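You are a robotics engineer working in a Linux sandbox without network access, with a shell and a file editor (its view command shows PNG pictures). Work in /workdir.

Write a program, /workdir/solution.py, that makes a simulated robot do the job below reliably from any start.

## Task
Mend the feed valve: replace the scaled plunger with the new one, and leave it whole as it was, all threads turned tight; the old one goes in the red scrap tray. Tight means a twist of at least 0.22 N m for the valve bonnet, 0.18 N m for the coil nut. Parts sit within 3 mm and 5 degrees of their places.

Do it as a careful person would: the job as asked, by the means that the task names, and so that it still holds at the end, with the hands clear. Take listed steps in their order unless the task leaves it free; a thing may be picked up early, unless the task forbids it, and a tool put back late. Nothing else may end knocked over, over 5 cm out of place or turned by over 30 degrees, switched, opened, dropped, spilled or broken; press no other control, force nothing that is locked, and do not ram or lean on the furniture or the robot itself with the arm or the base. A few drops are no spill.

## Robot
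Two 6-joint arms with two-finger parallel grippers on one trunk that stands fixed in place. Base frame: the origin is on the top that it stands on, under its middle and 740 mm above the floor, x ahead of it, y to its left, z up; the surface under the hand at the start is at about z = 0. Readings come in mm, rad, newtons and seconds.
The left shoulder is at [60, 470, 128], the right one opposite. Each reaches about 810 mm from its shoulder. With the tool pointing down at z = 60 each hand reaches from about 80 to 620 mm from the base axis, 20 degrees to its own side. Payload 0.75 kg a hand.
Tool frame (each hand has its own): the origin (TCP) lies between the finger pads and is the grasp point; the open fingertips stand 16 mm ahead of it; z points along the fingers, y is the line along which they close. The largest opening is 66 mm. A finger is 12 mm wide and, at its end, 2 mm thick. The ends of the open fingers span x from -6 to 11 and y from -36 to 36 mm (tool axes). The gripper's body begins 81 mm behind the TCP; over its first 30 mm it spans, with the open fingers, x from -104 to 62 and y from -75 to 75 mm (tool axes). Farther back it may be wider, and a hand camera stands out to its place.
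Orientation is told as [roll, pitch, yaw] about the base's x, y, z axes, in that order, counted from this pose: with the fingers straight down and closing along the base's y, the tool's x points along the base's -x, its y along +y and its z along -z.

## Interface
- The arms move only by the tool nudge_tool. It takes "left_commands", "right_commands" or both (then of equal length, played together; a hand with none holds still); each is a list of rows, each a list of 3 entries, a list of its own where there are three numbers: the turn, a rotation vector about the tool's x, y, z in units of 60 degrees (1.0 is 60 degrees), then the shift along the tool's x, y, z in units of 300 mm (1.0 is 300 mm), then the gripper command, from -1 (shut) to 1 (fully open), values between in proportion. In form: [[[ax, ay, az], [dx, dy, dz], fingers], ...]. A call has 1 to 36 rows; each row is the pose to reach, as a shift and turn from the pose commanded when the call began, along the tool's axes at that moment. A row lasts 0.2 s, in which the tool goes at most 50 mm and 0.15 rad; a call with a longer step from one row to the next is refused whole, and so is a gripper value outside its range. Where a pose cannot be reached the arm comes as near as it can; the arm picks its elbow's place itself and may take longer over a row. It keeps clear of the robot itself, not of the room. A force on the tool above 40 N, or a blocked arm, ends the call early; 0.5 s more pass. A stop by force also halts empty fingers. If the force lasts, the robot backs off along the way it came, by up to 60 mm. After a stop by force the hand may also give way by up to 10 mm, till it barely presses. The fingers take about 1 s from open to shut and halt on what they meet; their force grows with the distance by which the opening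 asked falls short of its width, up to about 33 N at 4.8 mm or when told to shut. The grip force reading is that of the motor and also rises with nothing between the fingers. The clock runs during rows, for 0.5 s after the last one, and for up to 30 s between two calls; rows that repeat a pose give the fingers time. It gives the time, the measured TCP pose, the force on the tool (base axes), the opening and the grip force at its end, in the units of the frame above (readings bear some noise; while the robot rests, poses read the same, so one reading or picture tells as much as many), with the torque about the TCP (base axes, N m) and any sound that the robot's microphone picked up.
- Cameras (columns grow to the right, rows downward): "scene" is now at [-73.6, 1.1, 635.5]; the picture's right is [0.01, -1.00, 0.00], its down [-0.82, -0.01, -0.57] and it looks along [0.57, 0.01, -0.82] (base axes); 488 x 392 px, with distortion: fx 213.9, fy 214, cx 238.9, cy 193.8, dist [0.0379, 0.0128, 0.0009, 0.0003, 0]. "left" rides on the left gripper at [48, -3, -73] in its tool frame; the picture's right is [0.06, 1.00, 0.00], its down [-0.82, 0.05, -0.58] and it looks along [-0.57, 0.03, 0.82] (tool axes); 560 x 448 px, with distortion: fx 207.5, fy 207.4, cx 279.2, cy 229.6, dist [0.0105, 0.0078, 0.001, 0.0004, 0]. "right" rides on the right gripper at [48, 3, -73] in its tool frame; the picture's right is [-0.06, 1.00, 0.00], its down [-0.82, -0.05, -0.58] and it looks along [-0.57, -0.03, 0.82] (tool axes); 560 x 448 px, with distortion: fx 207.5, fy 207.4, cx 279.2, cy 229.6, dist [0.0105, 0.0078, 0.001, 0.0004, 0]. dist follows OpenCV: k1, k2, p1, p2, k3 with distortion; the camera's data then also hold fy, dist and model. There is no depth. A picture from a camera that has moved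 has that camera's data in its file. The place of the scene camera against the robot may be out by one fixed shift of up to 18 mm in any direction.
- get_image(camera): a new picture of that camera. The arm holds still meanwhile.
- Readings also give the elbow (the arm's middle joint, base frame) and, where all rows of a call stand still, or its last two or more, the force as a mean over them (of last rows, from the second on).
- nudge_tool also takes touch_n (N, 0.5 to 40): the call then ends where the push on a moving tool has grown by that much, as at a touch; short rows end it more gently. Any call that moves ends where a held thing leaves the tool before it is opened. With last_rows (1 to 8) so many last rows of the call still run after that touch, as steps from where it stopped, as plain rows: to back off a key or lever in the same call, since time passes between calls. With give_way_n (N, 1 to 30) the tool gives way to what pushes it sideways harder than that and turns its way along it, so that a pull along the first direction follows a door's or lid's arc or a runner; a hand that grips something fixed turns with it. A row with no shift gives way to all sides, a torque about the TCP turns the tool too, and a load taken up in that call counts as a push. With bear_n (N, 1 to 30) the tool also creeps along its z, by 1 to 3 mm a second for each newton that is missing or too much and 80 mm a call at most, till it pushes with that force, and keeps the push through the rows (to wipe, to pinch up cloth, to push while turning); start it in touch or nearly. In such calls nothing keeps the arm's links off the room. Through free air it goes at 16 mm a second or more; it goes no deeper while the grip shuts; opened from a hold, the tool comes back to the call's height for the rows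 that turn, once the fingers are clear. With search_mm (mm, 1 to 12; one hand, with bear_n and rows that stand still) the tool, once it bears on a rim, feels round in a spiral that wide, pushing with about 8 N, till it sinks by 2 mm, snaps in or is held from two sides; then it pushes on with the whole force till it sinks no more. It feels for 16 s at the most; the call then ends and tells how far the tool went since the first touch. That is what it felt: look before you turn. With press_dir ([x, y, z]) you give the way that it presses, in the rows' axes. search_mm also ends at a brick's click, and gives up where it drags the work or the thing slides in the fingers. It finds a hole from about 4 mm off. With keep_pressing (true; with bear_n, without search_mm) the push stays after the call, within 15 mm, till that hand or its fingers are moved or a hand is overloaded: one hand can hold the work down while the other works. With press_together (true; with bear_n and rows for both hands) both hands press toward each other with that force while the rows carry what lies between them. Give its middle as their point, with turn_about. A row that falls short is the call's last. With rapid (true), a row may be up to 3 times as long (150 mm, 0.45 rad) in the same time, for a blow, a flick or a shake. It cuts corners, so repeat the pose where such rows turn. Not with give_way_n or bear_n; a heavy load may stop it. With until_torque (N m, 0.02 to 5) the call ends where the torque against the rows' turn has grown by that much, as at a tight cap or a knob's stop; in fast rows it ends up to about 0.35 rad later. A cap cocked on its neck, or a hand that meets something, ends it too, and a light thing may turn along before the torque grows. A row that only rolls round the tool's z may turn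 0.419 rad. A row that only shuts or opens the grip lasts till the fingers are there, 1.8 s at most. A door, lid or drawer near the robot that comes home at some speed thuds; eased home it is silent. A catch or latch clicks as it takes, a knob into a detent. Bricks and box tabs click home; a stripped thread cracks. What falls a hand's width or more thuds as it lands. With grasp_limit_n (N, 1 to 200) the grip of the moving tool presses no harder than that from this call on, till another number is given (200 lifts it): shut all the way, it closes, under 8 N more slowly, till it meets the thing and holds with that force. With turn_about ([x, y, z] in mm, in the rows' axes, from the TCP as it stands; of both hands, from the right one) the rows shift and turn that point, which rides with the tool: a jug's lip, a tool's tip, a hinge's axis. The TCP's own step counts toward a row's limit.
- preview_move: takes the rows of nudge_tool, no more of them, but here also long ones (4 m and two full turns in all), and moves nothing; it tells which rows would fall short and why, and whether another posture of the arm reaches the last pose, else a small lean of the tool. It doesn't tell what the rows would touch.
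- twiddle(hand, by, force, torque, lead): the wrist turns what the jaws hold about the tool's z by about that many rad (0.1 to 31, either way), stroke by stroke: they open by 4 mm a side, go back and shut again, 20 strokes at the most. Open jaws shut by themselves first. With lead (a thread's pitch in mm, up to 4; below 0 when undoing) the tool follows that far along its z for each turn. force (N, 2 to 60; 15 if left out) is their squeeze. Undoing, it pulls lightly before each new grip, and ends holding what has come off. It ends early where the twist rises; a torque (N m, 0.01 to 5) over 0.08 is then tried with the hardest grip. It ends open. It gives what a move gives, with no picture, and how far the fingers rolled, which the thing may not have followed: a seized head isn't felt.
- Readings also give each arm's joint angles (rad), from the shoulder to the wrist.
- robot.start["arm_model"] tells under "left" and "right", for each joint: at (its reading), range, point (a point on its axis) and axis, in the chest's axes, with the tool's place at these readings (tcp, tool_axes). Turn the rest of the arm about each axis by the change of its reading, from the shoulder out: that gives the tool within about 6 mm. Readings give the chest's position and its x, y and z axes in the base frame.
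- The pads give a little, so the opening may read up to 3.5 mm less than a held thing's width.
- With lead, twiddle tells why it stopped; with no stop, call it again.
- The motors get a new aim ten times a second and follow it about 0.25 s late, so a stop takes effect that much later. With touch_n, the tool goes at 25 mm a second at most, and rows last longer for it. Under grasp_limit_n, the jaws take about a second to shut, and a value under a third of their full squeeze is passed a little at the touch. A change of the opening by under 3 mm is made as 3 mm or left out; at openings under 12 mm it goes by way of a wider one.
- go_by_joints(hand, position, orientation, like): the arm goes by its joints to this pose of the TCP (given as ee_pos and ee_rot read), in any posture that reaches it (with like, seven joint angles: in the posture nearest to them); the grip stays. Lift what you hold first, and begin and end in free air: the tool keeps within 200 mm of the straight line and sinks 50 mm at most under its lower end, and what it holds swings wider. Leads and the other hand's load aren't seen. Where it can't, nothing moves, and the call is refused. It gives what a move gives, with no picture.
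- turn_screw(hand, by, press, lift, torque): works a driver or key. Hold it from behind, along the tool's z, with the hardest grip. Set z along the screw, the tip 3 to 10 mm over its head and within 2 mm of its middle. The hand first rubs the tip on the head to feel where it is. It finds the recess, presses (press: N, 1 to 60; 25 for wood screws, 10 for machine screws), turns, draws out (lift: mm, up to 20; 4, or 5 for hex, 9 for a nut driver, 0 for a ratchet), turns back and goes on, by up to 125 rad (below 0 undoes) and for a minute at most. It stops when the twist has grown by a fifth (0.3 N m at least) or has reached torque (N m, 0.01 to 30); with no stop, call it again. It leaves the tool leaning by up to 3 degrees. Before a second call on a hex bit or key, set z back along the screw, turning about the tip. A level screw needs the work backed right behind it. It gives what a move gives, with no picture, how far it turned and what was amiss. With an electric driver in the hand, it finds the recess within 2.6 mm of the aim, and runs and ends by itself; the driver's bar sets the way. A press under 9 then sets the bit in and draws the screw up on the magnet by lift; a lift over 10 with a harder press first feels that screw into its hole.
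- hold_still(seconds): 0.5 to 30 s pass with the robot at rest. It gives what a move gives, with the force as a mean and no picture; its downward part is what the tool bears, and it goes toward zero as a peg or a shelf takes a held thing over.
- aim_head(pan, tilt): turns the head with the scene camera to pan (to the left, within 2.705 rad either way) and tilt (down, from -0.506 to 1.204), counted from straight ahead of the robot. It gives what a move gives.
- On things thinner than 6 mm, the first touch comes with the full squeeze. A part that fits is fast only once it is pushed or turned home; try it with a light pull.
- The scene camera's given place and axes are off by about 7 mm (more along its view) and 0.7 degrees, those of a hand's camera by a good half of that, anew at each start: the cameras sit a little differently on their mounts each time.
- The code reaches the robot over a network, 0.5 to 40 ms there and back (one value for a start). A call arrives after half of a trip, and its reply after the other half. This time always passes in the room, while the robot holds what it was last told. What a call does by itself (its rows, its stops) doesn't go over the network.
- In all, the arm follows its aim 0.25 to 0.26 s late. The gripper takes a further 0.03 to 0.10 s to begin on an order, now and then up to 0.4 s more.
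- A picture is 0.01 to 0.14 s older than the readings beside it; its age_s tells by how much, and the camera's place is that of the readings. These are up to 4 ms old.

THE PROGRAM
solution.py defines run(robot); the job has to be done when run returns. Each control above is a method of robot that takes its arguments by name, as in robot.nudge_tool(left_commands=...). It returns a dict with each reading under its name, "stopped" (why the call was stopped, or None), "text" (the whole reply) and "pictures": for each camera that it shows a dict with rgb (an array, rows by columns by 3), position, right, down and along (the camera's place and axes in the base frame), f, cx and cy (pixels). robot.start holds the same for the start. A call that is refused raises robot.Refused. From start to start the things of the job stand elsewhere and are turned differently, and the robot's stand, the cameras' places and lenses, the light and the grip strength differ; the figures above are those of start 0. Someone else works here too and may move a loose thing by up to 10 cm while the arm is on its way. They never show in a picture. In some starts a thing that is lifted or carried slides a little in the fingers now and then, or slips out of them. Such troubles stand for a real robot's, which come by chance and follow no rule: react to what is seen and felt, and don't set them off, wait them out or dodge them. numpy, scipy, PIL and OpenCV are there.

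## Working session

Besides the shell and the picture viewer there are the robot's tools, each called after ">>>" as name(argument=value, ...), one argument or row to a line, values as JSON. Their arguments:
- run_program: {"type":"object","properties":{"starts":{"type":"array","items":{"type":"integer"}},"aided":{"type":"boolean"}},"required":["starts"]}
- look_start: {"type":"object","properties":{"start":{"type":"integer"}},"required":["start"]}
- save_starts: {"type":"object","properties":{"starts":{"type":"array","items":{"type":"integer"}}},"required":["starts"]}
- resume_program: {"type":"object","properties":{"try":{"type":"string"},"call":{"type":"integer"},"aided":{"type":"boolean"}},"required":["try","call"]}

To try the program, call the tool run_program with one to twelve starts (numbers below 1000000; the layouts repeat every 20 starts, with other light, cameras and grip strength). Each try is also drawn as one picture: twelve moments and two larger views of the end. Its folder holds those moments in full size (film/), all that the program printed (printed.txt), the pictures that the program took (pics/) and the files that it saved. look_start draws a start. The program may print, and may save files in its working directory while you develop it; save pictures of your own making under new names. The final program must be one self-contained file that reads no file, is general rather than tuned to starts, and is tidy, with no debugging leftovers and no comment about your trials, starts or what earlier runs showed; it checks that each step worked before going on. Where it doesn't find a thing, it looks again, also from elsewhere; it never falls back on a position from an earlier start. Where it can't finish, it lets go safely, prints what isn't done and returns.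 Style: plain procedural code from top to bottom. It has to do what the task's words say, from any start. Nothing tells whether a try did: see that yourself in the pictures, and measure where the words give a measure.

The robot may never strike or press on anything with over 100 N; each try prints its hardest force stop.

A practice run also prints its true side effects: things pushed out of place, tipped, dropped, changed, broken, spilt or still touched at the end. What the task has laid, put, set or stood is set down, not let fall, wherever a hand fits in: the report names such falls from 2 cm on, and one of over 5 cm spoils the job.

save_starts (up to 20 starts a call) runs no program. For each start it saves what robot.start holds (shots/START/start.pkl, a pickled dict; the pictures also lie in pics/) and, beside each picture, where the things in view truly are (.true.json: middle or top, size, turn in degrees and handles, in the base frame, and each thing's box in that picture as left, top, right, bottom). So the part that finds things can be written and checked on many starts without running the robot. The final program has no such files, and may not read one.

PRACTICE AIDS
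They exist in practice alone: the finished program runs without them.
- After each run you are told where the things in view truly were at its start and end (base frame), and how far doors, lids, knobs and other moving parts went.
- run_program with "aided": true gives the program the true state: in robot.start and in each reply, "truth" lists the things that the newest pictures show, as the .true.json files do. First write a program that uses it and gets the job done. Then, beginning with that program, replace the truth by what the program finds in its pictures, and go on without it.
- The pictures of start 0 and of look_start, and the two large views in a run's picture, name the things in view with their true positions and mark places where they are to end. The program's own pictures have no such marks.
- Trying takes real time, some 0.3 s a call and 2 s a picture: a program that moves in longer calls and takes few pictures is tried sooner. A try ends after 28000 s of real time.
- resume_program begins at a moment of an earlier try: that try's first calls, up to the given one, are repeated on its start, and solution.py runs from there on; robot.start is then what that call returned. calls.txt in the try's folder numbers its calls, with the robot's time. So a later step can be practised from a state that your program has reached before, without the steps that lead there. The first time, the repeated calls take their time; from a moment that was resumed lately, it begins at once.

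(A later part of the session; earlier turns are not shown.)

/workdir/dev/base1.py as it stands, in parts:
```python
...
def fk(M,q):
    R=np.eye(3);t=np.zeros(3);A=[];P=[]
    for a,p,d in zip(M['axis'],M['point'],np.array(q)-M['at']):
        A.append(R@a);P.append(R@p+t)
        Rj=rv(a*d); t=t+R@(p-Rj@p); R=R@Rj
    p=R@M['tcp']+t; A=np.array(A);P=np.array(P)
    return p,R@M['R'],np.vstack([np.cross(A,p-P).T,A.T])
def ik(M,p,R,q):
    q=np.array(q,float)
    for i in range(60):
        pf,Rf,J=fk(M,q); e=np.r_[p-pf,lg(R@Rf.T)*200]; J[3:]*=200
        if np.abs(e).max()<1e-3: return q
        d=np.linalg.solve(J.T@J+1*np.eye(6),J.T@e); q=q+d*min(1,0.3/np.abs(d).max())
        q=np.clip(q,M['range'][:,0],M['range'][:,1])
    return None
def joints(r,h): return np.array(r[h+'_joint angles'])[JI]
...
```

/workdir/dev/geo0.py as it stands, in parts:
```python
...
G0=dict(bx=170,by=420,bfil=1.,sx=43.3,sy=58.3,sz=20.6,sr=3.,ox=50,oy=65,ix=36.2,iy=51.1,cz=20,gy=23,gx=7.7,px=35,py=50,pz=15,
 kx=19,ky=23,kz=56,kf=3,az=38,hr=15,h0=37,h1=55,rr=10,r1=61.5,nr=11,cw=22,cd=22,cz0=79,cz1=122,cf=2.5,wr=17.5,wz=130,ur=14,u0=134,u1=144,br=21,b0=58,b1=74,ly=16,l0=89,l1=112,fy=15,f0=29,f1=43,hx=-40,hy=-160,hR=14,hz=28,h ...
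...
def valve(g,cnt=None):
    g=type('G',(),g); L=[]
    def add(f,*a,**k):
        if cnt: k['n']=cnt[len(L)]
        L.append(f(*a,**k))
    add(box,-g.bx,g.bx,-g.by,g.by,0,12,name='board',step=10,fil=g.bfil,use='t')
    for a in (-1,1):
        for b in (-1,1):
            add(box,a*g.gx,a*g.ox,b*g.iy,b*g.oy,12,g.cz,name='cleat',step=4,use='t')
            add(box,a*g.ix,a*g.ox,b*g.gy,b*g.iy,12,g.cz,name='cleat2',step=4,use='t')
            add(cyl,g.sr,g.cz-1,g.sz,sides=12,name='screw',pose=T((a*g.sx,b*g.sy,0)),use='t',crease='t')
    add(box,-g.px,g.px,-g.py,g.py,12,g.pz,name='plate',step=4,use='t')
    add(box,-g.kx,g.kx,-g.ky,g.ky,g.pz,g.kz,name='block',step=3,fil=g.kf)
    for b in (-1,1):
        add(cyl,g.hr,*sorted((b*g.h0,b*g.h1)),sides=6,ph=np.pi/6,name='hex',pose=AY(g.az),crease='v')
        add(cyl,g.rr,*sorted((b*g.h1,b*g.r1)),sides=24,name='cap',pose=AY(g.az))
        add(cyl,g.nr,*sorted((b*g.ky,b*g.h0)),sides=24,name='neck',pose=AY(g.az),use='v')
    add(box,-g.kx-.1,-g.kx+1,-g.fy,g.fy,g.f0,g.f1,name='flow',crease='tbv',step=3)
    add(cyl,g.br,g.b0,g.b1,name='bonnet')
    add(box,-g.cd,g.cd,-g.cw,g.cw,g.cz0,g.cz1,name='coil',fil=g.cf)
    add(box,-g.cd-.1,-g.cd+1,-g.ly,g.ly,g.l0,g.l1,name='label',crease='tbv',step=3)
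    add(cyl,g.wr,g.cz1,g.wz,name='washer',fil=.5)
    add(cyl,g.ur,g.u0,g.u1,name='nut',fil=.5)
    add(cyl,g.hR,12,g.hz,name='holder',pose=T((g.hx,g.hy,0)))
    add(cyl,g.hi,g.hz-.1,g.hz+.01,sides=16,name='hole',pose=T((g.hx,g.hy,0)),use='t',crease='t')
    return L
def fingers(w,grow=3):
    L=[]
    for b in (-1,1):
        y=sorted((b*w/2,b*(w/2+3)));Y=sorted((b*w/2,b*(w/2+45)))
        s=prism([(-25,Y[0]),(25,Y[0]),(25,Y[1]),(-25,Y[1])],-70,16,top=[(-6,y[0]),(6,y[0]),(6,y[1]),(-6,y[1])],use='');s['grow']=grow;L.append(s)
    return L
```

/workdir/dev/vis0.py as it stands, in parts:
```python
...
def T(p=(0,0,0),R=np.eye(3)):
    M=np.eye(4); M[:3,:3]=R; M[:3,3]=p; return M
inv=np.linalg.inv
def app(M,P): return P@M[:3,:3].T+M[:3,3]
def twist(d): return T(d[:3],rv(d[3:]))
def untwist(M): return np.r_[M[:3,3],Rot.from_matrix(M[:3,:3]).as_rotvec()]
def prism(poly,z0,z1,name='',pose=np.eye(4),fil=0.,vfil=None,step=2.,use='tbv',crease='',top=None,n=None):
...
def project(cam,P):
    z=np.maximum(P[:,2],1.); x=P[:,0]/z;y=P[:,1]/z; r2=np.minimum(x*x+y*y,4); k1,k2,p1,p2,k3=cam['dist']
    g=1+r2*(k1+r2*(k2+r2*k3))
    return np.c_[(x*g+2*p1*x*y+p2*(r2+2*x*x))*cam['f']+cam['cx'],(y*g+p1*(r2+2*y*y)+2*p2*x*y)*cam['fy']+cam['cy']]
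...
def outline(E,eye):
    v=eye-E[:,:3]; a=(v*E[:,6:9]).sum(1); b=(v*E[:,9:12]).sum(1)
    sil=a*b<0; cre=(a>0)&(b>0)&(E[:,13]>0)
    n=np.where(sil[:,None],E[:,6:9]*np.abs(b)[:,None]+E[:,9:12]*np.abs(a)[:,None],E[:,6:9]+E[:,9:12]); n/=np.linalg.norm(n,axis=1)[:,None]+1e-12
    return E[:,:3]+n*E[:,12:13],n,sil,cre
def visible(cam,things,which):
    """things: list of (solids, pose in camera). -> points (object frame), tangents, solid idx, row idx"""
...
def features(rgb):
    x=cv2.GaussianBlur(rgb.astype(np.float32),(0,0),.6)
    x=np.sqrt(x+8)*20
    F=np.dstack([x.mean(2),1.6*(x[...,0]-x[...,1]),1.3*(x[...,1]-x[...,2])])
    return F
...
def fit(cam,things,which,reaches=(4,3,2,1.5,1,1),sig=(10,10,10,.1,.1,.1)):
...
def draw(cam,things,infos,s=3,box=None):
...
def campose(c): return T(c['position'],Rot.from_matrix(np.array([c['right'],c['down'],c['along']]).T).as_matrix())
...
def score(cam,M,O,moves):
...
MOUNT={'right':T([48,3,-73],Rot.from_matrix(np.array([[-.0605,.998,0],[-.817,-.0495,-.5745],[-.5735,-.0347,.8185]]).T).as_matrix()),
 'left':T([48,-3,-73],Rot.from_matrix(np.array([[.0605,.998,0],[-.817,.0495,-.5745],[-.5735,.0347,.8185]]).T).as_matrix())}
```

```bash
cd /workdir; cat > dev/ba.py <<'EOF'
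from vis0 import *
def points(V,O,eye):
    off=np.cumsum([0]+[len(s['E']) for s in V]); E=np.vstack([s['E'] for s in V])[off[O[:,9].astype(int)]+O[:,10].astype(int)]
    return outline(E,eye)[0]
def ba(D,build,G,free,others,reaches=(2.5,2,1.5,1,1),psig=1.5,lens=False,sig=(10,10,10,.1,.1,.1),show=True):
    G=dict(G); G00=dict(G); sig=np.array(sig,float)
    for reach in reaches:
        V=build(G); cnt=[s['cnt'] for s in V]; Vs=[build({**G,k:G[k]+.02},cnt) for k in free]
        Hs=np.eye(len(free))/psig**2; gs=np.array([G[k]-G00[k] for k in free])/psig**2; R=[]
        for d in D:
            cam=dict(d['cam']); cam['F']=features(cam['rgb']); th=[(V,d['M'])]+others(d)
            d['M'],d['q'],info=fit(cam,th,0,reaches=(reach,reach),sig=sig)
            if info is None: continue
            M=d['M']; O=info['O']; eye=inv(M)[:3,3]
            f=lambda V,M:((project(cam,app(M,points(V,O,eye)))-info['tgt'])*info['n']).sum(1)
            r=f(V,M); Jp=np.stack([(f(V,M@twist(e))-r)/e.sum() for e in np.diag([.01]*3+[1e-4]*3)],1)
            Jg=np.stack([(f(v,M)-r)/.02 for v in Vs],1); Jg=np.clip(Jg,-8,8)
            w=info['w']/(1+(r/(.45*reach))**2)**2
            A=(Jp.T*w)@Jp+np.diag(sig**-2.); B=(Jp.T*w)@Jg
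            Hs+=(Jg.T*w)@Jg-B.T@np.linalg.solve(A,B); gs+=(Jg.T*w)@r-B.T@np.linalg.solve(A,(Jp.T*w)@r)
            sg=r.copy(); R.append(np.c_[O[:,9],O[:,12],r,info['w']])
        for k,x in zip(free,-np.linalg.solve(Hs,gs)): G[k]=G[k]+1.3*float(x)
    if show:
        print({k:round(G[k],2) for k in free}, 'q',np.mean([d['q'] for d in D]).round(3))
        R=np.vstack(R); names=np.array([s['name'] for s in V])[R[:,0].astype(int)]; t=[]
        for n in dict.fromkeys(names):
            for e in range(3):
                k=(names==n)&(R[:,1]==e)
                if k.sum()>20:
                    r=R[k,2][R[k,3]>.3]
                    t.append('%s.%s n%d ok%.2f b%.2f s%.2f'%(n,'tbv'[e],k.sum()/len(D),((np.abs(R[k,2])<.7)*R[k,3]).mean(),-np.median(r),1.48*np.median(np.abs(r-np.median(r)))))
        print('; '.join(t))
    return G
EOF
cat > dev/t_ba2.py <<'EOF'
import sys,json,time,pickle,os; sys.path.insert(0,'dev')
from geo0 import *
from ba import *
D=pickle.load(open('dev/D.pkl','rb'))
G=pickle.load(open('dev/G.pkl','rb')) if os.path.exists('dev/G.pkl') else G0
free=[k for k in G0 if k not in ('by','bx','b1','cz1')]
oth=lambda d:[(fingers(66),inv(MOUNT[d['h']]))]
G=ba(D[::2],valve,G,free,oth,reaches=(4,3,3,2,1.5,1,1))
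pickle.dump(G,open('dev/G.pkl','wb'))
V=valve(G); ims=[]
for d in D[::2][3::23]:
    cam=dict(d['cam']); cam['F']=features(cam['rgb']); th=[(V,d['M'])]+oth(d); M,q,info=fit(cam,th,0,reaches=(1,1)); th[0]=(V,M)
    u=project(cam,app(M,np.array([[0,0,60.]])))[0].astype(int); u=np.clip(u,100,[460,348])
    ims.append(draw(cam,th,{0:info},3,(u[0]-100,u[1]-100,u[0]+100,u[1]+100)))
cv2.imwrite('/tmp/m.png',np.vstack([np.hstack(ims[:2]),np.hstack(ims[2:4])]))
EOF
time python3 dev/t_ba2.py
```

```text
{'bfil': 2.15, 'sx': 42.74, 'sy': 57.7, 'sz': 22.61, 'sr': 3.51, 'ox': 49.54, 'oy': 64.56, 'ix': 35.87, 'iy': 49.94, 'cz': 21.15, 'gy': 23.01, 'gx': 7.9, 'px': 34.82, 'py': 49.67, 'pz': 15.62, 'kx': 20.1, 'ky': 23.79, 'kz': 53.77, 'kf': 5.29, 'az': 37.48, 'hr': 15.74, 'h0': 36.35, 'h1': 53.93, 'rr': 9.02, 'r1': 61.8, 'nr': 12.24, 'cw': 22.04, 'cd': 22.21, 'cz0': 75.79, 'cf': 4.95, 'wr': 18.3, 'wz': 129.27, 'ur': 14.23, 'u0': 133.5, 'u1': 143.48, 'br': 21.51, 'b0': 55.49, 'ly': 15.35, 'l0': 88.51, 'l1': 111.68, 'fy': 15.25, 'f0': 28.83, 'f1': 41.9, 'hx': -39.37, 'hy': -159.7, 'hR': 12.98, 'hz': 26.96, 'hi': 7.63} q 0.801
board.t n59 ok0.98 b0.01 s0.11; cleat.t n39 ok0.58 b-0.02 s0.38; cleat2.t n31 ok0.73 b-0.03 s0.26; screw.t n36 ok0.91 b-0.02 s0.28; plate.t n15 ok0.94 b-0.00 s0.25; block.t n4 ok0.63 b0.00 s0.60; block.b n19 ok0.90 b0.01 s0.22; block.v n20 ok0.82 b-0.04 s0.41; hex.t n28 ok0.82 b-0.05 s0.40; hex.b n28 ok0.83 b-0.04 s0.44; hex.v n58 ok0.91 b0.05 s0.20; cap.t n12 ok0.88 b-0.02 s0.39; cap.b n12 ok0.91 b0.00 s0.35; cap.v n9 ok0.91 b0.10 s0.35; neck.v n13 ok0.81 b-0.01 s0.44; flow.t n9 ok0.84 b-0.07 s0.38; flow.b n9 ok0.76 b0.02 s0.30; flow.v n7 ok0.78 b0.03 s0.25; bonnet.b n22 ok0.55 b-0.06 s0.63; bonnet.v n5 ok0.79 b0.21 s0.37; coil.t n15 ok0.34 b1.10 s1.05; coil.b n34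 ok0.87 b0.03 s0.34; coil.v n36 ok0.87 b-0.13 s0.28; label.t n8 ok0.94 b-0.06 s0.24; label.b n8 ok1.00 b0.04 s0.25; label.v n13 ok0.98 b0.02 s0.23; washer.t n8 ok0.84 b0.09 s0.43; washer.b n20 ok0.94 b0.01 s0.25; washer.v n5 ok0.95 b-0.06 s0.28; nut.t n8 ok0.86 b-0.00 s0.35; nut.b n9 ok0.95 b-0.03 s0.27; nut.v n5 ok0.92 b0.02 s0.32; holder.t n8 ok0.09 b-1.02 s1.54; holder.b n8 ok0.02 b-0.70 s0.94; holder.v n7 ok0.09 b-0.24 s1.83; hole.t n7 ok0.21 b0.13 s1.40
real	0m54.690s
user	1m25.317s
sys	0m2.555s
```

View /tmp/m.png

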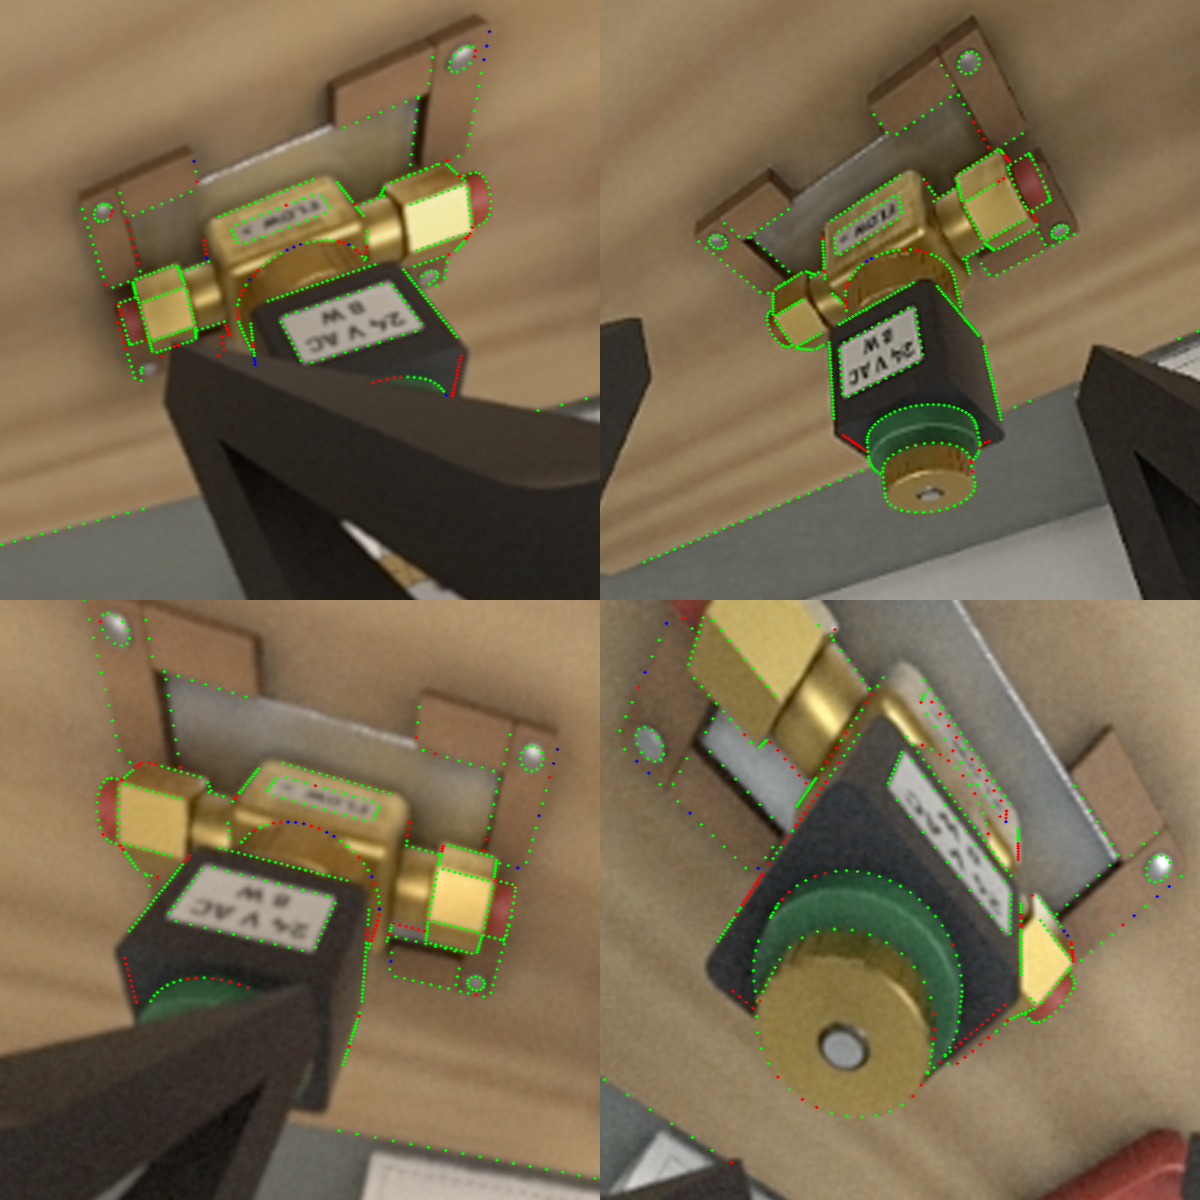

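```bash
cd /workdir; sed -i "s/name='coil',fil=g.cf)/name='coil',fil=.5,vfil=g.cf)/" dev/geo0.py
cat > dev/t_hold.py <<'EOF'
import sys,json,time,pickle,os; sys.path.insert(0,'dev')
from geo0 import *
from ba import *
D=pickle.load(open('dev/D.pkl','rb'));G=pickle.load(open('dev/G.pkl','rb'))
oth=lambda d:[(fingers(66),inv(MOUNT[d['h']]))]
acc=[]
X,Y=np.meshgrid(np.arange(-100,0,.25),np.arange(-210,-110,.25),indexing='ij')
for d in D[:30]+D[60:90]:
    uv=project(d['cam'],app(d['M'],np.c_[X.ravel(),Y.ravel(),np.full(X.size,28)])).reshape(*X.shape,2).astype(np.float32)
    acc.append(cv2.remap(d['cam']['rgb'],uv[...,0],uv[...,1],1))
m=np.median(acc,0).astype(np.uint8); g=cv2.GaussianBlur(m.mean(2),(0,0),8); i,j=np.unravel_index(g.argmin(),g.shape); print(X[i,j],Y[i,j])
G.update(hx=X[i,j],hy=Y[i,j],hR=15,hz=28,hi=8,cz0=78)
free=[k for k in G0 if k not in ('by','bx','b1')]
G=ba(D,valve,G,free,oth,reaches=(4,3,2,1.5,1,1))
pickle.dump(G,open('dev/G.pkl','wb'));pickle.dump(D,open('dev/D.pkl','wb'))
EOF
time python3 dev/t_hold.py
cat > dev/t_kin.py <<'EOF'
import sys,json,time,pickle,os; sys.path.insert(0,'dev')
from base1 import *
from geo0 import *
from scipy.optimize import least_squares
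D=pickle.load(open('dev/D.pkl','rb'))
np.set_printoptions(linewidth=200,suppress=True)
for s in (0,4,7):
  for h in ('right','left'):
    E=[d for d in D if d['s']==s and d['h']==h and d['q']>.7]; M=E[0]['model']
    for d in E:
        Tt=campose(d['cam'])@inv(MOUNT[h]); d['qj']=ik(M,Tt[:3,3],Tt[:3,:3],joints(d['read'],h)); d['true']=T((355,d['vy'],0))@inv(d['M'])
        p,R,J=fk(M,d['qj']); d['J']=J
        g=np.zeros(6)
        for m,off in ((1.0,-100),): g+=m*(J[:3].T@[0,0,-1]+J[3:].T@np.cross(R@[0,0,off],[0,0,-1]))/500
        d['g']=g
    for mode in (0,1):
        def res(x):
            r=[]
            for d in E:
                p,R,_=fk(M,d['qj']+x[:6]/57.3+mode*x[12:18]/57.3*d['g']); C=T(p,R)@MOUNT[h]@twist(np.r_[x[6:9],x[9:12]/57.3])
                e=untwist(inv(C@inv(MOUNT[h]))@d['true']@inv(MOUNT[h])); r+=list(e[:3])+list(e[3:]*57.3*2)
            return np.r_[r,x[:6]*.05,x[6:9]*.1,x[9:12]*1,x[12:]*.1]
        o=least_squares(res,np.zeros(18),loss='soft_l1'); r=o.fun[:6*len(E)].reshape(-1,6)/[1,1,1,2,2,2]
        print(s,h,len(E),'dq',o.x[:6].round(1),'mount',o.x[6:12].round(1),'g',o.x[12:].round(1) if mode else '','rms',r.std(0).round(2))
EOF
python3 dev/t_kin.py
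```

```text
-100.0 -210.0
{'bfil': 2.19, 'sx': 42.76, 'sy': 57.71, 'sz': 22.5, 'sr': 3.5, 'ox': 49.98, 'oy': 64.79, 'ix': 35.68, 'iy': 50.16, 'cz': 20.55, 'gy': 22.93, 'gx': 7.66, 'px': 34.93, 'py': 49.77, 'pz': 15.39, 'kx': 20.04, 'ky': 23.81, 'kz': 53.57, 'kf': 5.35, 'az': 37.37, 'hr': 15.72, 'h0': 36.4, 'h1': 53.94, 'rr': 9.06, 'r1': 61.83, 'nr': 12.25, 'cw': 21.92, 'cd': 22.09, 'cz0': 78.61, 'cz1': 121.8, 'cf': 4.64, 'wr': 18.24, 'wz': 129.36, 'ur': 14.21, 'u0': 133.4, 'u1': 143.53, 'br': 21.51, 'b0': 55.26, 'ly': 15.4, 'l0': 88.2, 'l1': 111.48, 'fy': 15.29, 'f0': 28.69, 'f1': 41.97, 'hx': np.float64(-99.81), 'hy': np.float64(-210.41), 'hR': 14.93, 'hz': 28.1, 'hi': 7.87} q 0.82
board.t n60 ok0.97 b0.00 s0.11; cleat.t n41 ok0.59 b-0.03 s0.46; cleat2.t n34 ok0.70 b-0.03 s0.29; screw.t n36 ok0.90 b-0.02 s0.29; plate.t n15 ok0.94 b0.00 s0.24; block.t n4 ok0.63 b0.00 s0.68; block.b n19 ok0.88 b0.01 s0.24; block.v n20 ok0.83 b-0.05 s0.42; hex.t n28 ok0.82 b-0.07 s0.43; hex.b n26 ok0.80 b-0.03 s0.48; hex.v n56 ok0.91 b0.05 s0.22; cap.t n13 ok0.86 b0.00 s0.37; cap.b n12 ok0.89 b-0.03 s0.37; cap.v n9 ok0.89 b0.12 s0.37; neck.v n12 ok0.84 b-0.01 s0.41; flow.t n9 ok0.82 b-0.09 s0.46; flow.b n9 ok0.78 b0.03 s0.34; flow.v n7 ok0.79 b0.03 s0.31; bonnet.b n24 ok0.54 b-0.09 s0.64; bonnet.v n7 ok0.75 b0.19 s0.43; coil.t n16 ok0.98 b-0.03 s0.19; coil.b n34 ok0.92 b-0.01 s0.25; coil.v n33 ok0.90 b-0.04 s0.23; label.t n7 ok0.95 b-0.03 s0.30; label.b n8 ok0.98 b0.06 s0.24; label.v n12 ok0.97 b0.03 s0.26; washer.t n9 ok0.84 b0.11 s0.52; washer.b n20 ok0.95 b-0.03 s0.21; washer.v n5 ok0.94 b0.02 s0.26; nut.t n9 ok0.89 b0.01 s0.36; nut.b n9 ok0.96 b-0.02 s0.26; nut.v n6 ok0.90 b0.04 s0.33; holder.t n4 ok0.01 b0.44 s1.49; holder.b n4 ok0.01 b0.16 s0.31; holder.v n4 ok0.01 b0.06 s1.85; hole.t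 n8 ok0.03 b0.22 s1.31
0 right 26 dq [ 1.7  0.3 -0.1 -3.2 -1.2 -0.5] mount [ 1.1  1.8  2.2 -0.  -0.2 -0.2] g  rms [1.16 1.1  0.57 0.28 0.31 0.4 ]
0 right 26 dq [ 1.7  0.5  0.3 -3.2 -1.1 -0.5] mount [ 1.1  1.6  2.5 -0.1 -0.2 -0.2] g [-0.  -0.1 -0.8  1.3  2.1 -0. ] rms [1.16 1.1  0.56 0.29 0.29 0.41]
0 left 30 dq [ 0.7  0.4 -0.  -2.7  0.   0.3] mount [ 0.6 -1.7  4.1  0.1  0.   0. ] g  rms [0.99 1.88 0.73 0.18 0.25 0.34]
0 left 30 dq [ 0.7  0.4 -0.7 -2.5 -0.1  0.3] mount [ 1.  -2.1  4.6 -0.   0.2  0.1] g [-0.   0.   0.9 -1.3  4.9 -0. ] rms [0.96 1.81 0.71 0.19 0.22 0.34]
4 right 30 dq [ 0.7 -0.3  0.1 -0.3 -1.3  4.5] mount [-2.8 -0.7  3.7  0.3 -0.   0. ] g  rms [0.55 0.72 0.52 0.15 0.11 0.07]
4 right 30 dq [ 0.7 -0.9  0.6 -0.3 -1.2  4.5] mount [-2.5 -1.1  4.5  0.2  0.   0. ] g [ 0.   0.5 -0.8  2.9  1.   0. ] rms [0.48 0.71 0.34 0.14 0.1  0.08]
4 left 25 dq [ 0.8  0.1  0.3 -0.6 -1.2  2.5] mount [ 1.6  2.1 -6.1 -0.1  0.1  0.1] g  rms [0.54 0.95 0.82 0.28 0.16 0.12]
4 left 25 dq [ 0.8  0.1  1.6 -0.7 -1.1  2.5] mount [ 1.4  1.9 -5.8 -0.2  0.   0. ] g [ 0.   0.  -2.1  2.   0.5 -0. ] rms [0.48 0.94 0.81 0.28 0.16 0.12]
7 right 27 dq [ 0.2 -0.8  0.5  2.  -1.9 -3.2] mount [-0.1  0.7  4.2 -0.2  0.   0. ] g  rms [1.09 1.29 1.22 0.22 0.16 0.1 ]
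7 right 27 dq [ 0.2 -2.   2.3  1.7 -1.8 -3.1] mount [ 0.4  0.6  5.4 -0.2  0.2  0.1] g [-0.   1.1 -2.7  6.7  1.8  0. ] rms [0.91 1.14 0.41 0.26 0.21 0.12]
7 left 30 dq [ 2.1  0.5 -0.1 -5.  -1.4  1.1] mount [0.1 0.7 1.3 0.4 0.4 0.2] g  rms [0.6  0.36 0.45 0.13 0.18 0.06]
7 left 30 dq [ 2.1  0.4 -0.1 -5.  -1.4  1.1] mount [0.2 0.6 1.5 0.4 0.4 0.3] g [-0.   0.1 -0.1 -0.   1.1  0. ] rms [0.6  0.37 0.45 0.12 0.19 0.06]
real	0m59.810s
user	1m44.259s
sys	0m0.671s
```

```bash
cd /workdir; cat > dev/t_kin2.py <<'EOF'
import sys,json,time,pickle,os; sys.path.insert(0,'dev')
from base1 import *
from geo0 import *
from scipy.optimize import least_squares
D=pickle.load(open('dev/D.pkl','rb'));G=pickle.load(open('dev/G.pkl','rb'))
np.set_printoptions(linewidth=200,suppress=True)
X,Y=np.meshgrid(np.arange(-90,10,.25),np.arange(-210,-110,.25),indexing='ij');acc=[]
for d in D[:30]+D[60:90]:
    uv=project(d['cam'],app(d['M'],np.c_[X.ravel(),Y.ravel(),np.full(X.size,28)])).reshape(*X.shape,2).astype(np.float32)
    acc.append(cv2.remap(d['cam']['rgb'],uv[...,0],uv[...,1],1,borderValue=(160,130,90)))
m=np.median(acc,0).astype(np.uint8); g=cv2.GaussianBlur(m.mean(2),(0,0),8); i,j=np.unravel_index(g.argmin(),g.shape); print('holder',X[i,j],Y[i,j])
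G.update(hx=float(X[i,j]),hy=float(Y[i,j])); pickle.dump(G,open('dev/G.pkl','wb'))
V=valve(G)
for s in (0,4,7):
  for h in ('right','left'):
    E=[d for d in D if d['s']==s and d['h']==h]; M=E[0]['model']; prev=None
    for d in E:
        Tt=campose(d['cam'])@inv(MOUNT[h]); d['qj']=ik(M,Tt[:3,3],Tt[:3,:3],joints(d['read'],h))
        d['dir']=np.zeros(6) if prev is None else np.sign(d['qj']-prev); prev=d['qj']
        p,R,J=fk(M,d['qj']); d['g']=(J[:3].T@[0,0,-1]+J[3:].T@np.cross(R@[0,0,-100],[0,0,-1]))/500
        cam=dict(d['cam']); cam['F']=features(cam['rgb']); th=[(V,d['M']),(fingers(66),inv(MOUNT[h]))]
        d['M'],d['q'],d['info']=fit(cam,th,0,reaches=(1.5,1,1))
    E=[d for d in E[1:] if d['q']>.68]
    for mode in (0,1,2,3):
        def res(x):
            r=[]
            for d in E:
                p,R,_=fk(M,d['qj']+x[:6]/57.3+(mode>0)*x[12:18]/57.3*d['g']+(mode>1)*x[18:24]/57.3*d['dir']); C=T(p,R)@MOUNT[h]@twist(np.r_[x[6:9],x[9:12]/57.3])
                cam=dict(d['cam'])
                if mode>2: cam.update(f=cam['f']*(1+x[24]/100),fy=cam['fy']*(1+x[24]/100),cx=cam['cx']+x[25],cy=cam['cy']+x[26])
                I=d['info'];k=(np.abs(I['r'])<.7)&(I['w']>.5)
                r.append(((project(cam,app(inv(C)@T((355,d['vy'],0)),I['O'][k,:3]))-I['tgt'][k])*I['n'][k]).sum(1))
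            return np.r_[np.concatenate(r),x[:6]*.1,x[6:9]*.1,x[9:12]*1,x[12:]*.5]
        o=least_squares(res,np.zeros(27),max_nfev=8)
        print(s,h,len(E),'dq',o.x[:6].round(1),'mount',o.x[6:12].round(1),*[o.x[a:b].round(2) for a,b in ((12,18),(18,24),(24,27))[:mode]],'rms',o.fun.std().round(2))
EOF
python3 dev/t_kin2.py
```

```text
holder -31.75 -171.75
0 right 28 dq [ 1.5  0.6 -0.1 -3.  -1.3 -1. ] mount [ 0.4  1.4 -1.2 -0.5  0.1  0. ] rms 1.41
0 right 28 dq [ 1.4 -0.1 -5.5 -3.  -1.  -1.1] mount [ 0.8  0.9 -0.3 -0.4  0.  -0. ] [ -0.     0.71   8.57   0.95 -10.36  -0.17] rms 1.32
0 right 28 dq [ 1.5  0.5 -5.3 -3.  -0.9 -0.9] mount [ 0.5  1.1  1.2 -0.3 -0.1 -0.1] [ 0.   -0.03  8.05 -0.31 -9.38 -0.09] [-0.05 -0.   -0.15 -0.17 -0.21 -0.25] rms 1.07
0 right 28 dq [ 1.5  0.2 -5.2 -3.  -1.1 -0.8] mount [-0.1  1.3 -0.6 -0.1 -0.2 -0.2] [ 0.    0.15  8.27 -0.03 -9.49 -0.07] [-0.05  0.01 -0.13 -0.15 -0.18 -0.3 ] [ 1.14 -1.43 -0.25] rms 1.05
0 left 29 dq [ 0.4  0.6 -0.2 -2.5  0.2  0.3] mount [-0.4 -2.8 -0.4 -0.4  0.   0. ] rms 1.51
0 left 29 dq [ 0.5  0.1 -3.1 -2.4  0.2  0.2] mount [-0.3 -2.9  0.9 -0.4  0.2  0.1] [ 0.    0.46  4.63  0.5  -2.01 -0.11] rms 1.49
0 left 29 dq [ 0.4  0.4 -3.  -2.3  0.2  0.1] mount [-0.6 -4.1  2.9 -0.3  0.2  0.2] [-0.   -0.02  4.4  -0.06 -0.18 -0.06] [-0.09 -0.08 -0.11 -0.11  0.01 -0.41] rms 1.2
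0 left 29 dq [ 0.5  0.2 -2.8 -2.3  0.1  0.1] mount [-0.4 -3.1  1.2 -0.9  0.2  0.1] [-0.    0.1   4.27 -0.32  0.01 -0.06] [-0.09 -0.09 -0.11 -0.11  0.01 -0.41] [ 0.4  -0.24  2.87] rms 1.19
4 right 29 dq [ 0.6  0.1 -0.3 -0.3 -1.   4.2] mount [-3.9 -0.7  2.3  0.1  0.2  0.3] rms 0.72
4 right 29 dq [ 0.6 -0.6 -0.5 -0.3 -1.   4.1] mount [-3.2 -1.5  3.5  0.1  0.2  0.2] [ 0.    0.38  0.58  2.66 -1.16 -0.  ] rms 0.67
4 right 29 dq [ 0.6 -0.8 -0.1 -0.3 -1.   4.1] mount [-3.1 -1.5  3.5  0.1  0.2  0.2] [-0.    0.59  0.07  1.64 -0.42 -0.02] [ 0.01 -0.04 -0.03 -0.04 -0.02  0.05] rms 0.63
4 right 29 dq [ 0.6 -1.  -0.1 -0.3 -1.1  4.2] mount [-3.7 -2.   3.8  0.4  0.   0.1] [-0.    0.66  0.25  1.88 -0.55 -0.02] [ 0.02 -0.03 -0.01 -0.04  0.    0.03] [ 0.18 -1.37 -1.36] rms 0.59
4 left 28 dq [ 0.7  0.2  0.2 -0.5 -1.2  2.1] mount [ 2.1  1.9 -6.5 -0.2  0.  -0. ] rms 0.57
4 left 28 dq [ 0.7 -0.2 -1.6 -0.5 -1.1  2.1] mount [ 1.7  1.7 -6.  -0.1  0.1  0. ] [ 0.    0.4   3.14  0.89 -3.77 -0.02] rms 0.55
4 left 28 dq [ 0.7 -0.4 -1.1 -0.5 -1.1  2.1] mount [ 1.5  1.3 -5.4 -0.1  0.1  0. ] [ 0.    0.42  2.22  1.48 -2.48 -0.02] [ 0.02 -0.03 -0.02 -0.02 -0.01 -0.09] rms 0.51
4 left 28 dq [ 0.7 -0.5 -0.9 -0.5 -1.1  2.1] mount [ 1.7  1.5 -7.  -0.2  0.1  0. ] [ 0.    0.52  2.06  1.53 -2.26 -0.01] [ 0.02 -0.03 -0.02 -0.02 -0.01 -0.08] [0.65 0.56 0.42] rms 0.51
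7 right 28 dq [ 0.1 -0.1 -0.2  2.  -1.5 -3.6] mount [-2.1  0.5  2.4 -0.5  0.4  0.3] rms 1.04
7 right 28 dq [ 0.1 -2.1 -0.1  1.9 -1.6 -3.6] mount [-0.6 -0.5  5.6 -0.3  0.4  0.2] [-0.    1.35  0.77  5.67 -0.41 -0.  ] rms 0.83
7 right 28 dq [ 0.1 -2.   0.2  1.9 -1.8 -3.6] mount [-0.7  0.1  5.  -0.2  0.3  0.2] [-0.    1.18  0.68  3.11 -1.86 -0.02] [ 0.04 -0.03 -0.07 -0.04 -0.1   0.05] rms 0.74
7 right 28 dq [ 0.1 -2.   0.1  1.9 -1.9 -3.5] mount [-1.8  0.   5.2  0.   0.1  0.1] [ 0.    1.2   0.9   3.29 -2.07 -0.04] [ 0.04 -0.03 -0.06 -0.03 -0.08  0.02] [ 0.14 -1.83 -1.17] rms 0.71
7 left 29 dq [ 1.9  0.5 -0.1 -4.8 -1.4  0.7] mount [-0.   0.1  1.2  0.3  0.4  0.2] rms 0.42
7 left 29 dq [ 1.9  0.9 -0.8 -4.8 -1.3  0.7] mount [ 0.2 -0.3  1.4  0.2  0.3  0.2] [-0.   -0.32  0.78  0.57 -0.07  0.01] rms 0.41
7 left 29 dq [ 2.   0.9 -0.7 -4.8 -1.3  0.7] mount [ 0.1 -0.4  1.5  0.2  0.4  0.2] [ 0.   -0.33  0.64 -0.03  0.03  0.  ] [ 0.01 -0.01 -0.01 -0.04 -0.01  0.03] rms 0.39
7 left 29 dq [ 1.9  0.8 -0.5 -4.8 -1.3  0.7] mount [ 0.2 -0.2  0.7  0.2  0.4  0.3] [ 0.   -0.28  0.47 -0.02  0.23  0.01] [ 0.01 -0.01 -0.01 -0.04 -0.01  0.03] [0.33 0.43 0.24] rms 0.38
```

```bash
cd /workdir; cat >> dev/geo0.py <<'EOF'
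F0=dict(xa=-6.,xb=6.,th=2.5,Xa=-12.,Xb=12.,Th=22.,fil=.2,zt=16.,dw=0.)
def tips(g,w,cnt=None):
    g=type('G',(),g); L=[]
    for b in (-1,1):
        y=sorted((b*(w/2+g.dw),b*(w/2+g.dw+g.th)));Y=sorted((b*(w/2+g.dw),b*(w/2+g.dw+g.Th)))
        L.append(prism([(g.Xa,Y[0]),(g.Xb,Y[0]),(g.Xb,Y[1]),(g.Xa,Y[1])],-14,g.zt,top=[(g.xa,y[0]),(g.xb,y[0]),(g.xb,y[1]),(g.xa,y[1])],use='tv',name='tip',step=1.5,n=cnt[len(L)] if cnt else None))
    return L
EOF
cat > dev/t_tip.py <<'EOF'
import sys,json,time,pickle,os; sys.path.insert(0,'dev')
from geo0 import *
from ba import *
D=[]
for s in range(20):
    st=pickle.load(open(f'shots/{s}/start.pkl','rb'))
    for h in ('right','left'): D.append(dict(s=s,h=h,cam=st['pictures'][h],M=inv(MOUNT[h])))
V=tips(F0,66); ims=[]
for d in D[:2]+D[8:10]:
    cam=d['cam']; ims.append(draw(cam,[(V,d['M'])],{0:None},2,(100,150,460,310)))
cv2.imwrite('/tmp/m.png',np.vstack([np.hstack(ims[:2]),np.hstack(ims[2:4])]))
EOF
python3 dev/t_tip.py
```

```text
(no output)
```

View /tmp/m.png

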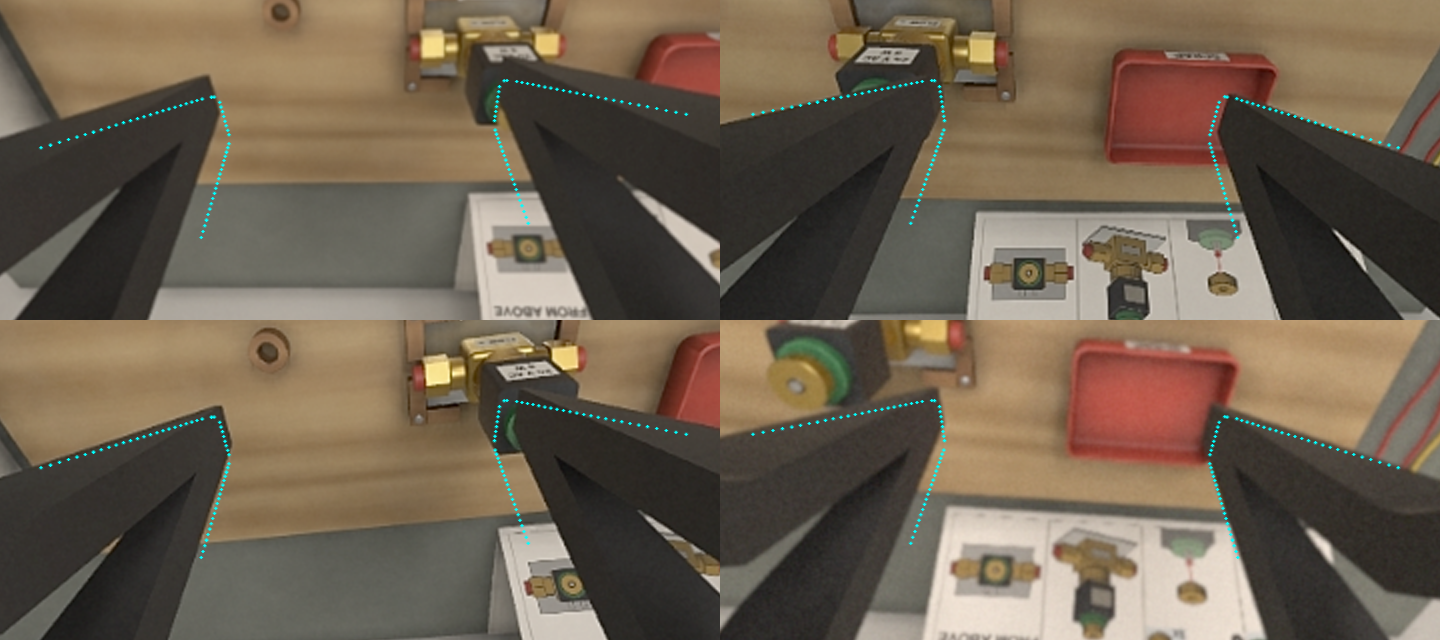

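```bash
cd /workdir; cat >> dev/vis0.py <<'EOF'
def shifts(*axes):
    g=np.array(np.meshgrid(*axes)).reshape(3,-1).T; mv=np.tile(np.eye(4),(len(g),1,1)); mv[:,:3,3]=g; return mv
def search(cam,things,which,local,n=3,apart=2.5,**kw):
    solids,M=things[which]; O=visible(cam,things,which); O=O[::max(1,len(O)//150)]
    s=score(cam,M,O,M@local@inv(M)); best=None
    for k in range(n):
        i=s.argmax(); s[np.linalg.norm(local[:,:3]-local[i,:3],axis=(1,2))<apart]=-9
        th=list(things); th[which]=(solids,M@local[i]); r=fit(cam,th,which,**kw)
        if best is None or r[1]>best[1]: best=r
    return best
EOF
cat > dev/t_tip.py <<'EOF'
import sys,json,time,pickle,os; sys.path.insert(0,'dev')
from geo0 import *
from ba import *
np.set_printoptions(linewidth=200,suppress=True)
D=[];F=dict(F0); F.update(xa=-5,xb=8,Xa=-9,Xb=14)
for s in range(20):
    st=pickle.load(open(f'shots/{s}/start.pkl','rb'))
    for h in ('right','left'): D.append(dict(s=s,h=h,cam=st['pictures'][h],M=inv(MOUNT[h])))
sig=(5,5,5,.0005,.0005,.0005)
for rep in range(2):
    V=tips(F,66)
    for d in D:
        cam=dict(d['cam']); cam['F']=features(cam['rgb']); a=np.arange(-8,8.1,1)
        d['M'],d['q'],_=search(cam,[(V,inv(MOUNT[d['h']]))],0,shifts(a,a,a),sig=sig)
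    F=ba(D,lambda g,cnt=None:tips(g,66,cnt),F,['xb','Xa','Xb','Th'],lambda d:[],reaches=(5,4,3,2,1.5,1,1),sig=sig,psig=4)
    off=np.array([inv(d['M'])[:3,3]-MOUNT[d['h']][:3,3] for d in D]); print(off.mean(0),off.std(0))
print(np.round([d['q'] for d in D],2)); print(off[[0,1,8,9,14,15]].round(1))
V=tips(F,66); ims=[]
for d in D[:2]+D[8:10]:
    cam=d['cam']; ims.append(draw(cam,[(V,d['M'])],{0:None},2,(100,150,460,310)))
cv2.imwrite('/tmp/m.png',np.vstack([np.hstack(ims[:2]),np.hstack(ims[2:4])]))
EOF
python3 dev/t_tip.py
```

```text
{'xb': 4.55, 'Xa': -10.08, 'Xb': 11.07, 'Th': 13.68} q 0.815
tip.t n16 ok0.70 b0.05 s0.30; tip.v n84 ok0.84 b0.00 s0.21
[-3.04910101 -0.05310114 -0.04771659] [2.92752889 2.47869754 4.703485  ]
{'xb': 4.56, 'Xa': -10.13, 'Xb': 11.25, 'Th': 13.1} q 0.902
tip.t n16 ok0.83 b0.04 s0.31; tip.v n84 ok0.92 b-0.00 s0.19
[-3.3256805  -0.18059655 -0.32461875] [3.16836262 2.31465771 3.27677088]
[0.92 0.85 1.   0.78 0.87 1.   0.49 0.77 0.93 0.92 0.99 0.78 0.93 1.   0.92 0.97 0.97 0.87 0.83 0.87 0.99 0.98 0.95 0.79 0.98 0.97 0.86 0.97 0.95 0.66 0.98 0.99 0.95 0.93 0.89 0.85 0.97 0.86 0.95
 0.95]
[[-7.   0.2  0.6]
 [-4.4  0.6  4.8]
 [-5.4 -2.7  2.8]
 [-2.3  1.3 -4.6]
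 [-8.1  0.3  2. ]
 [-4.7  1.3  1.2]]
```

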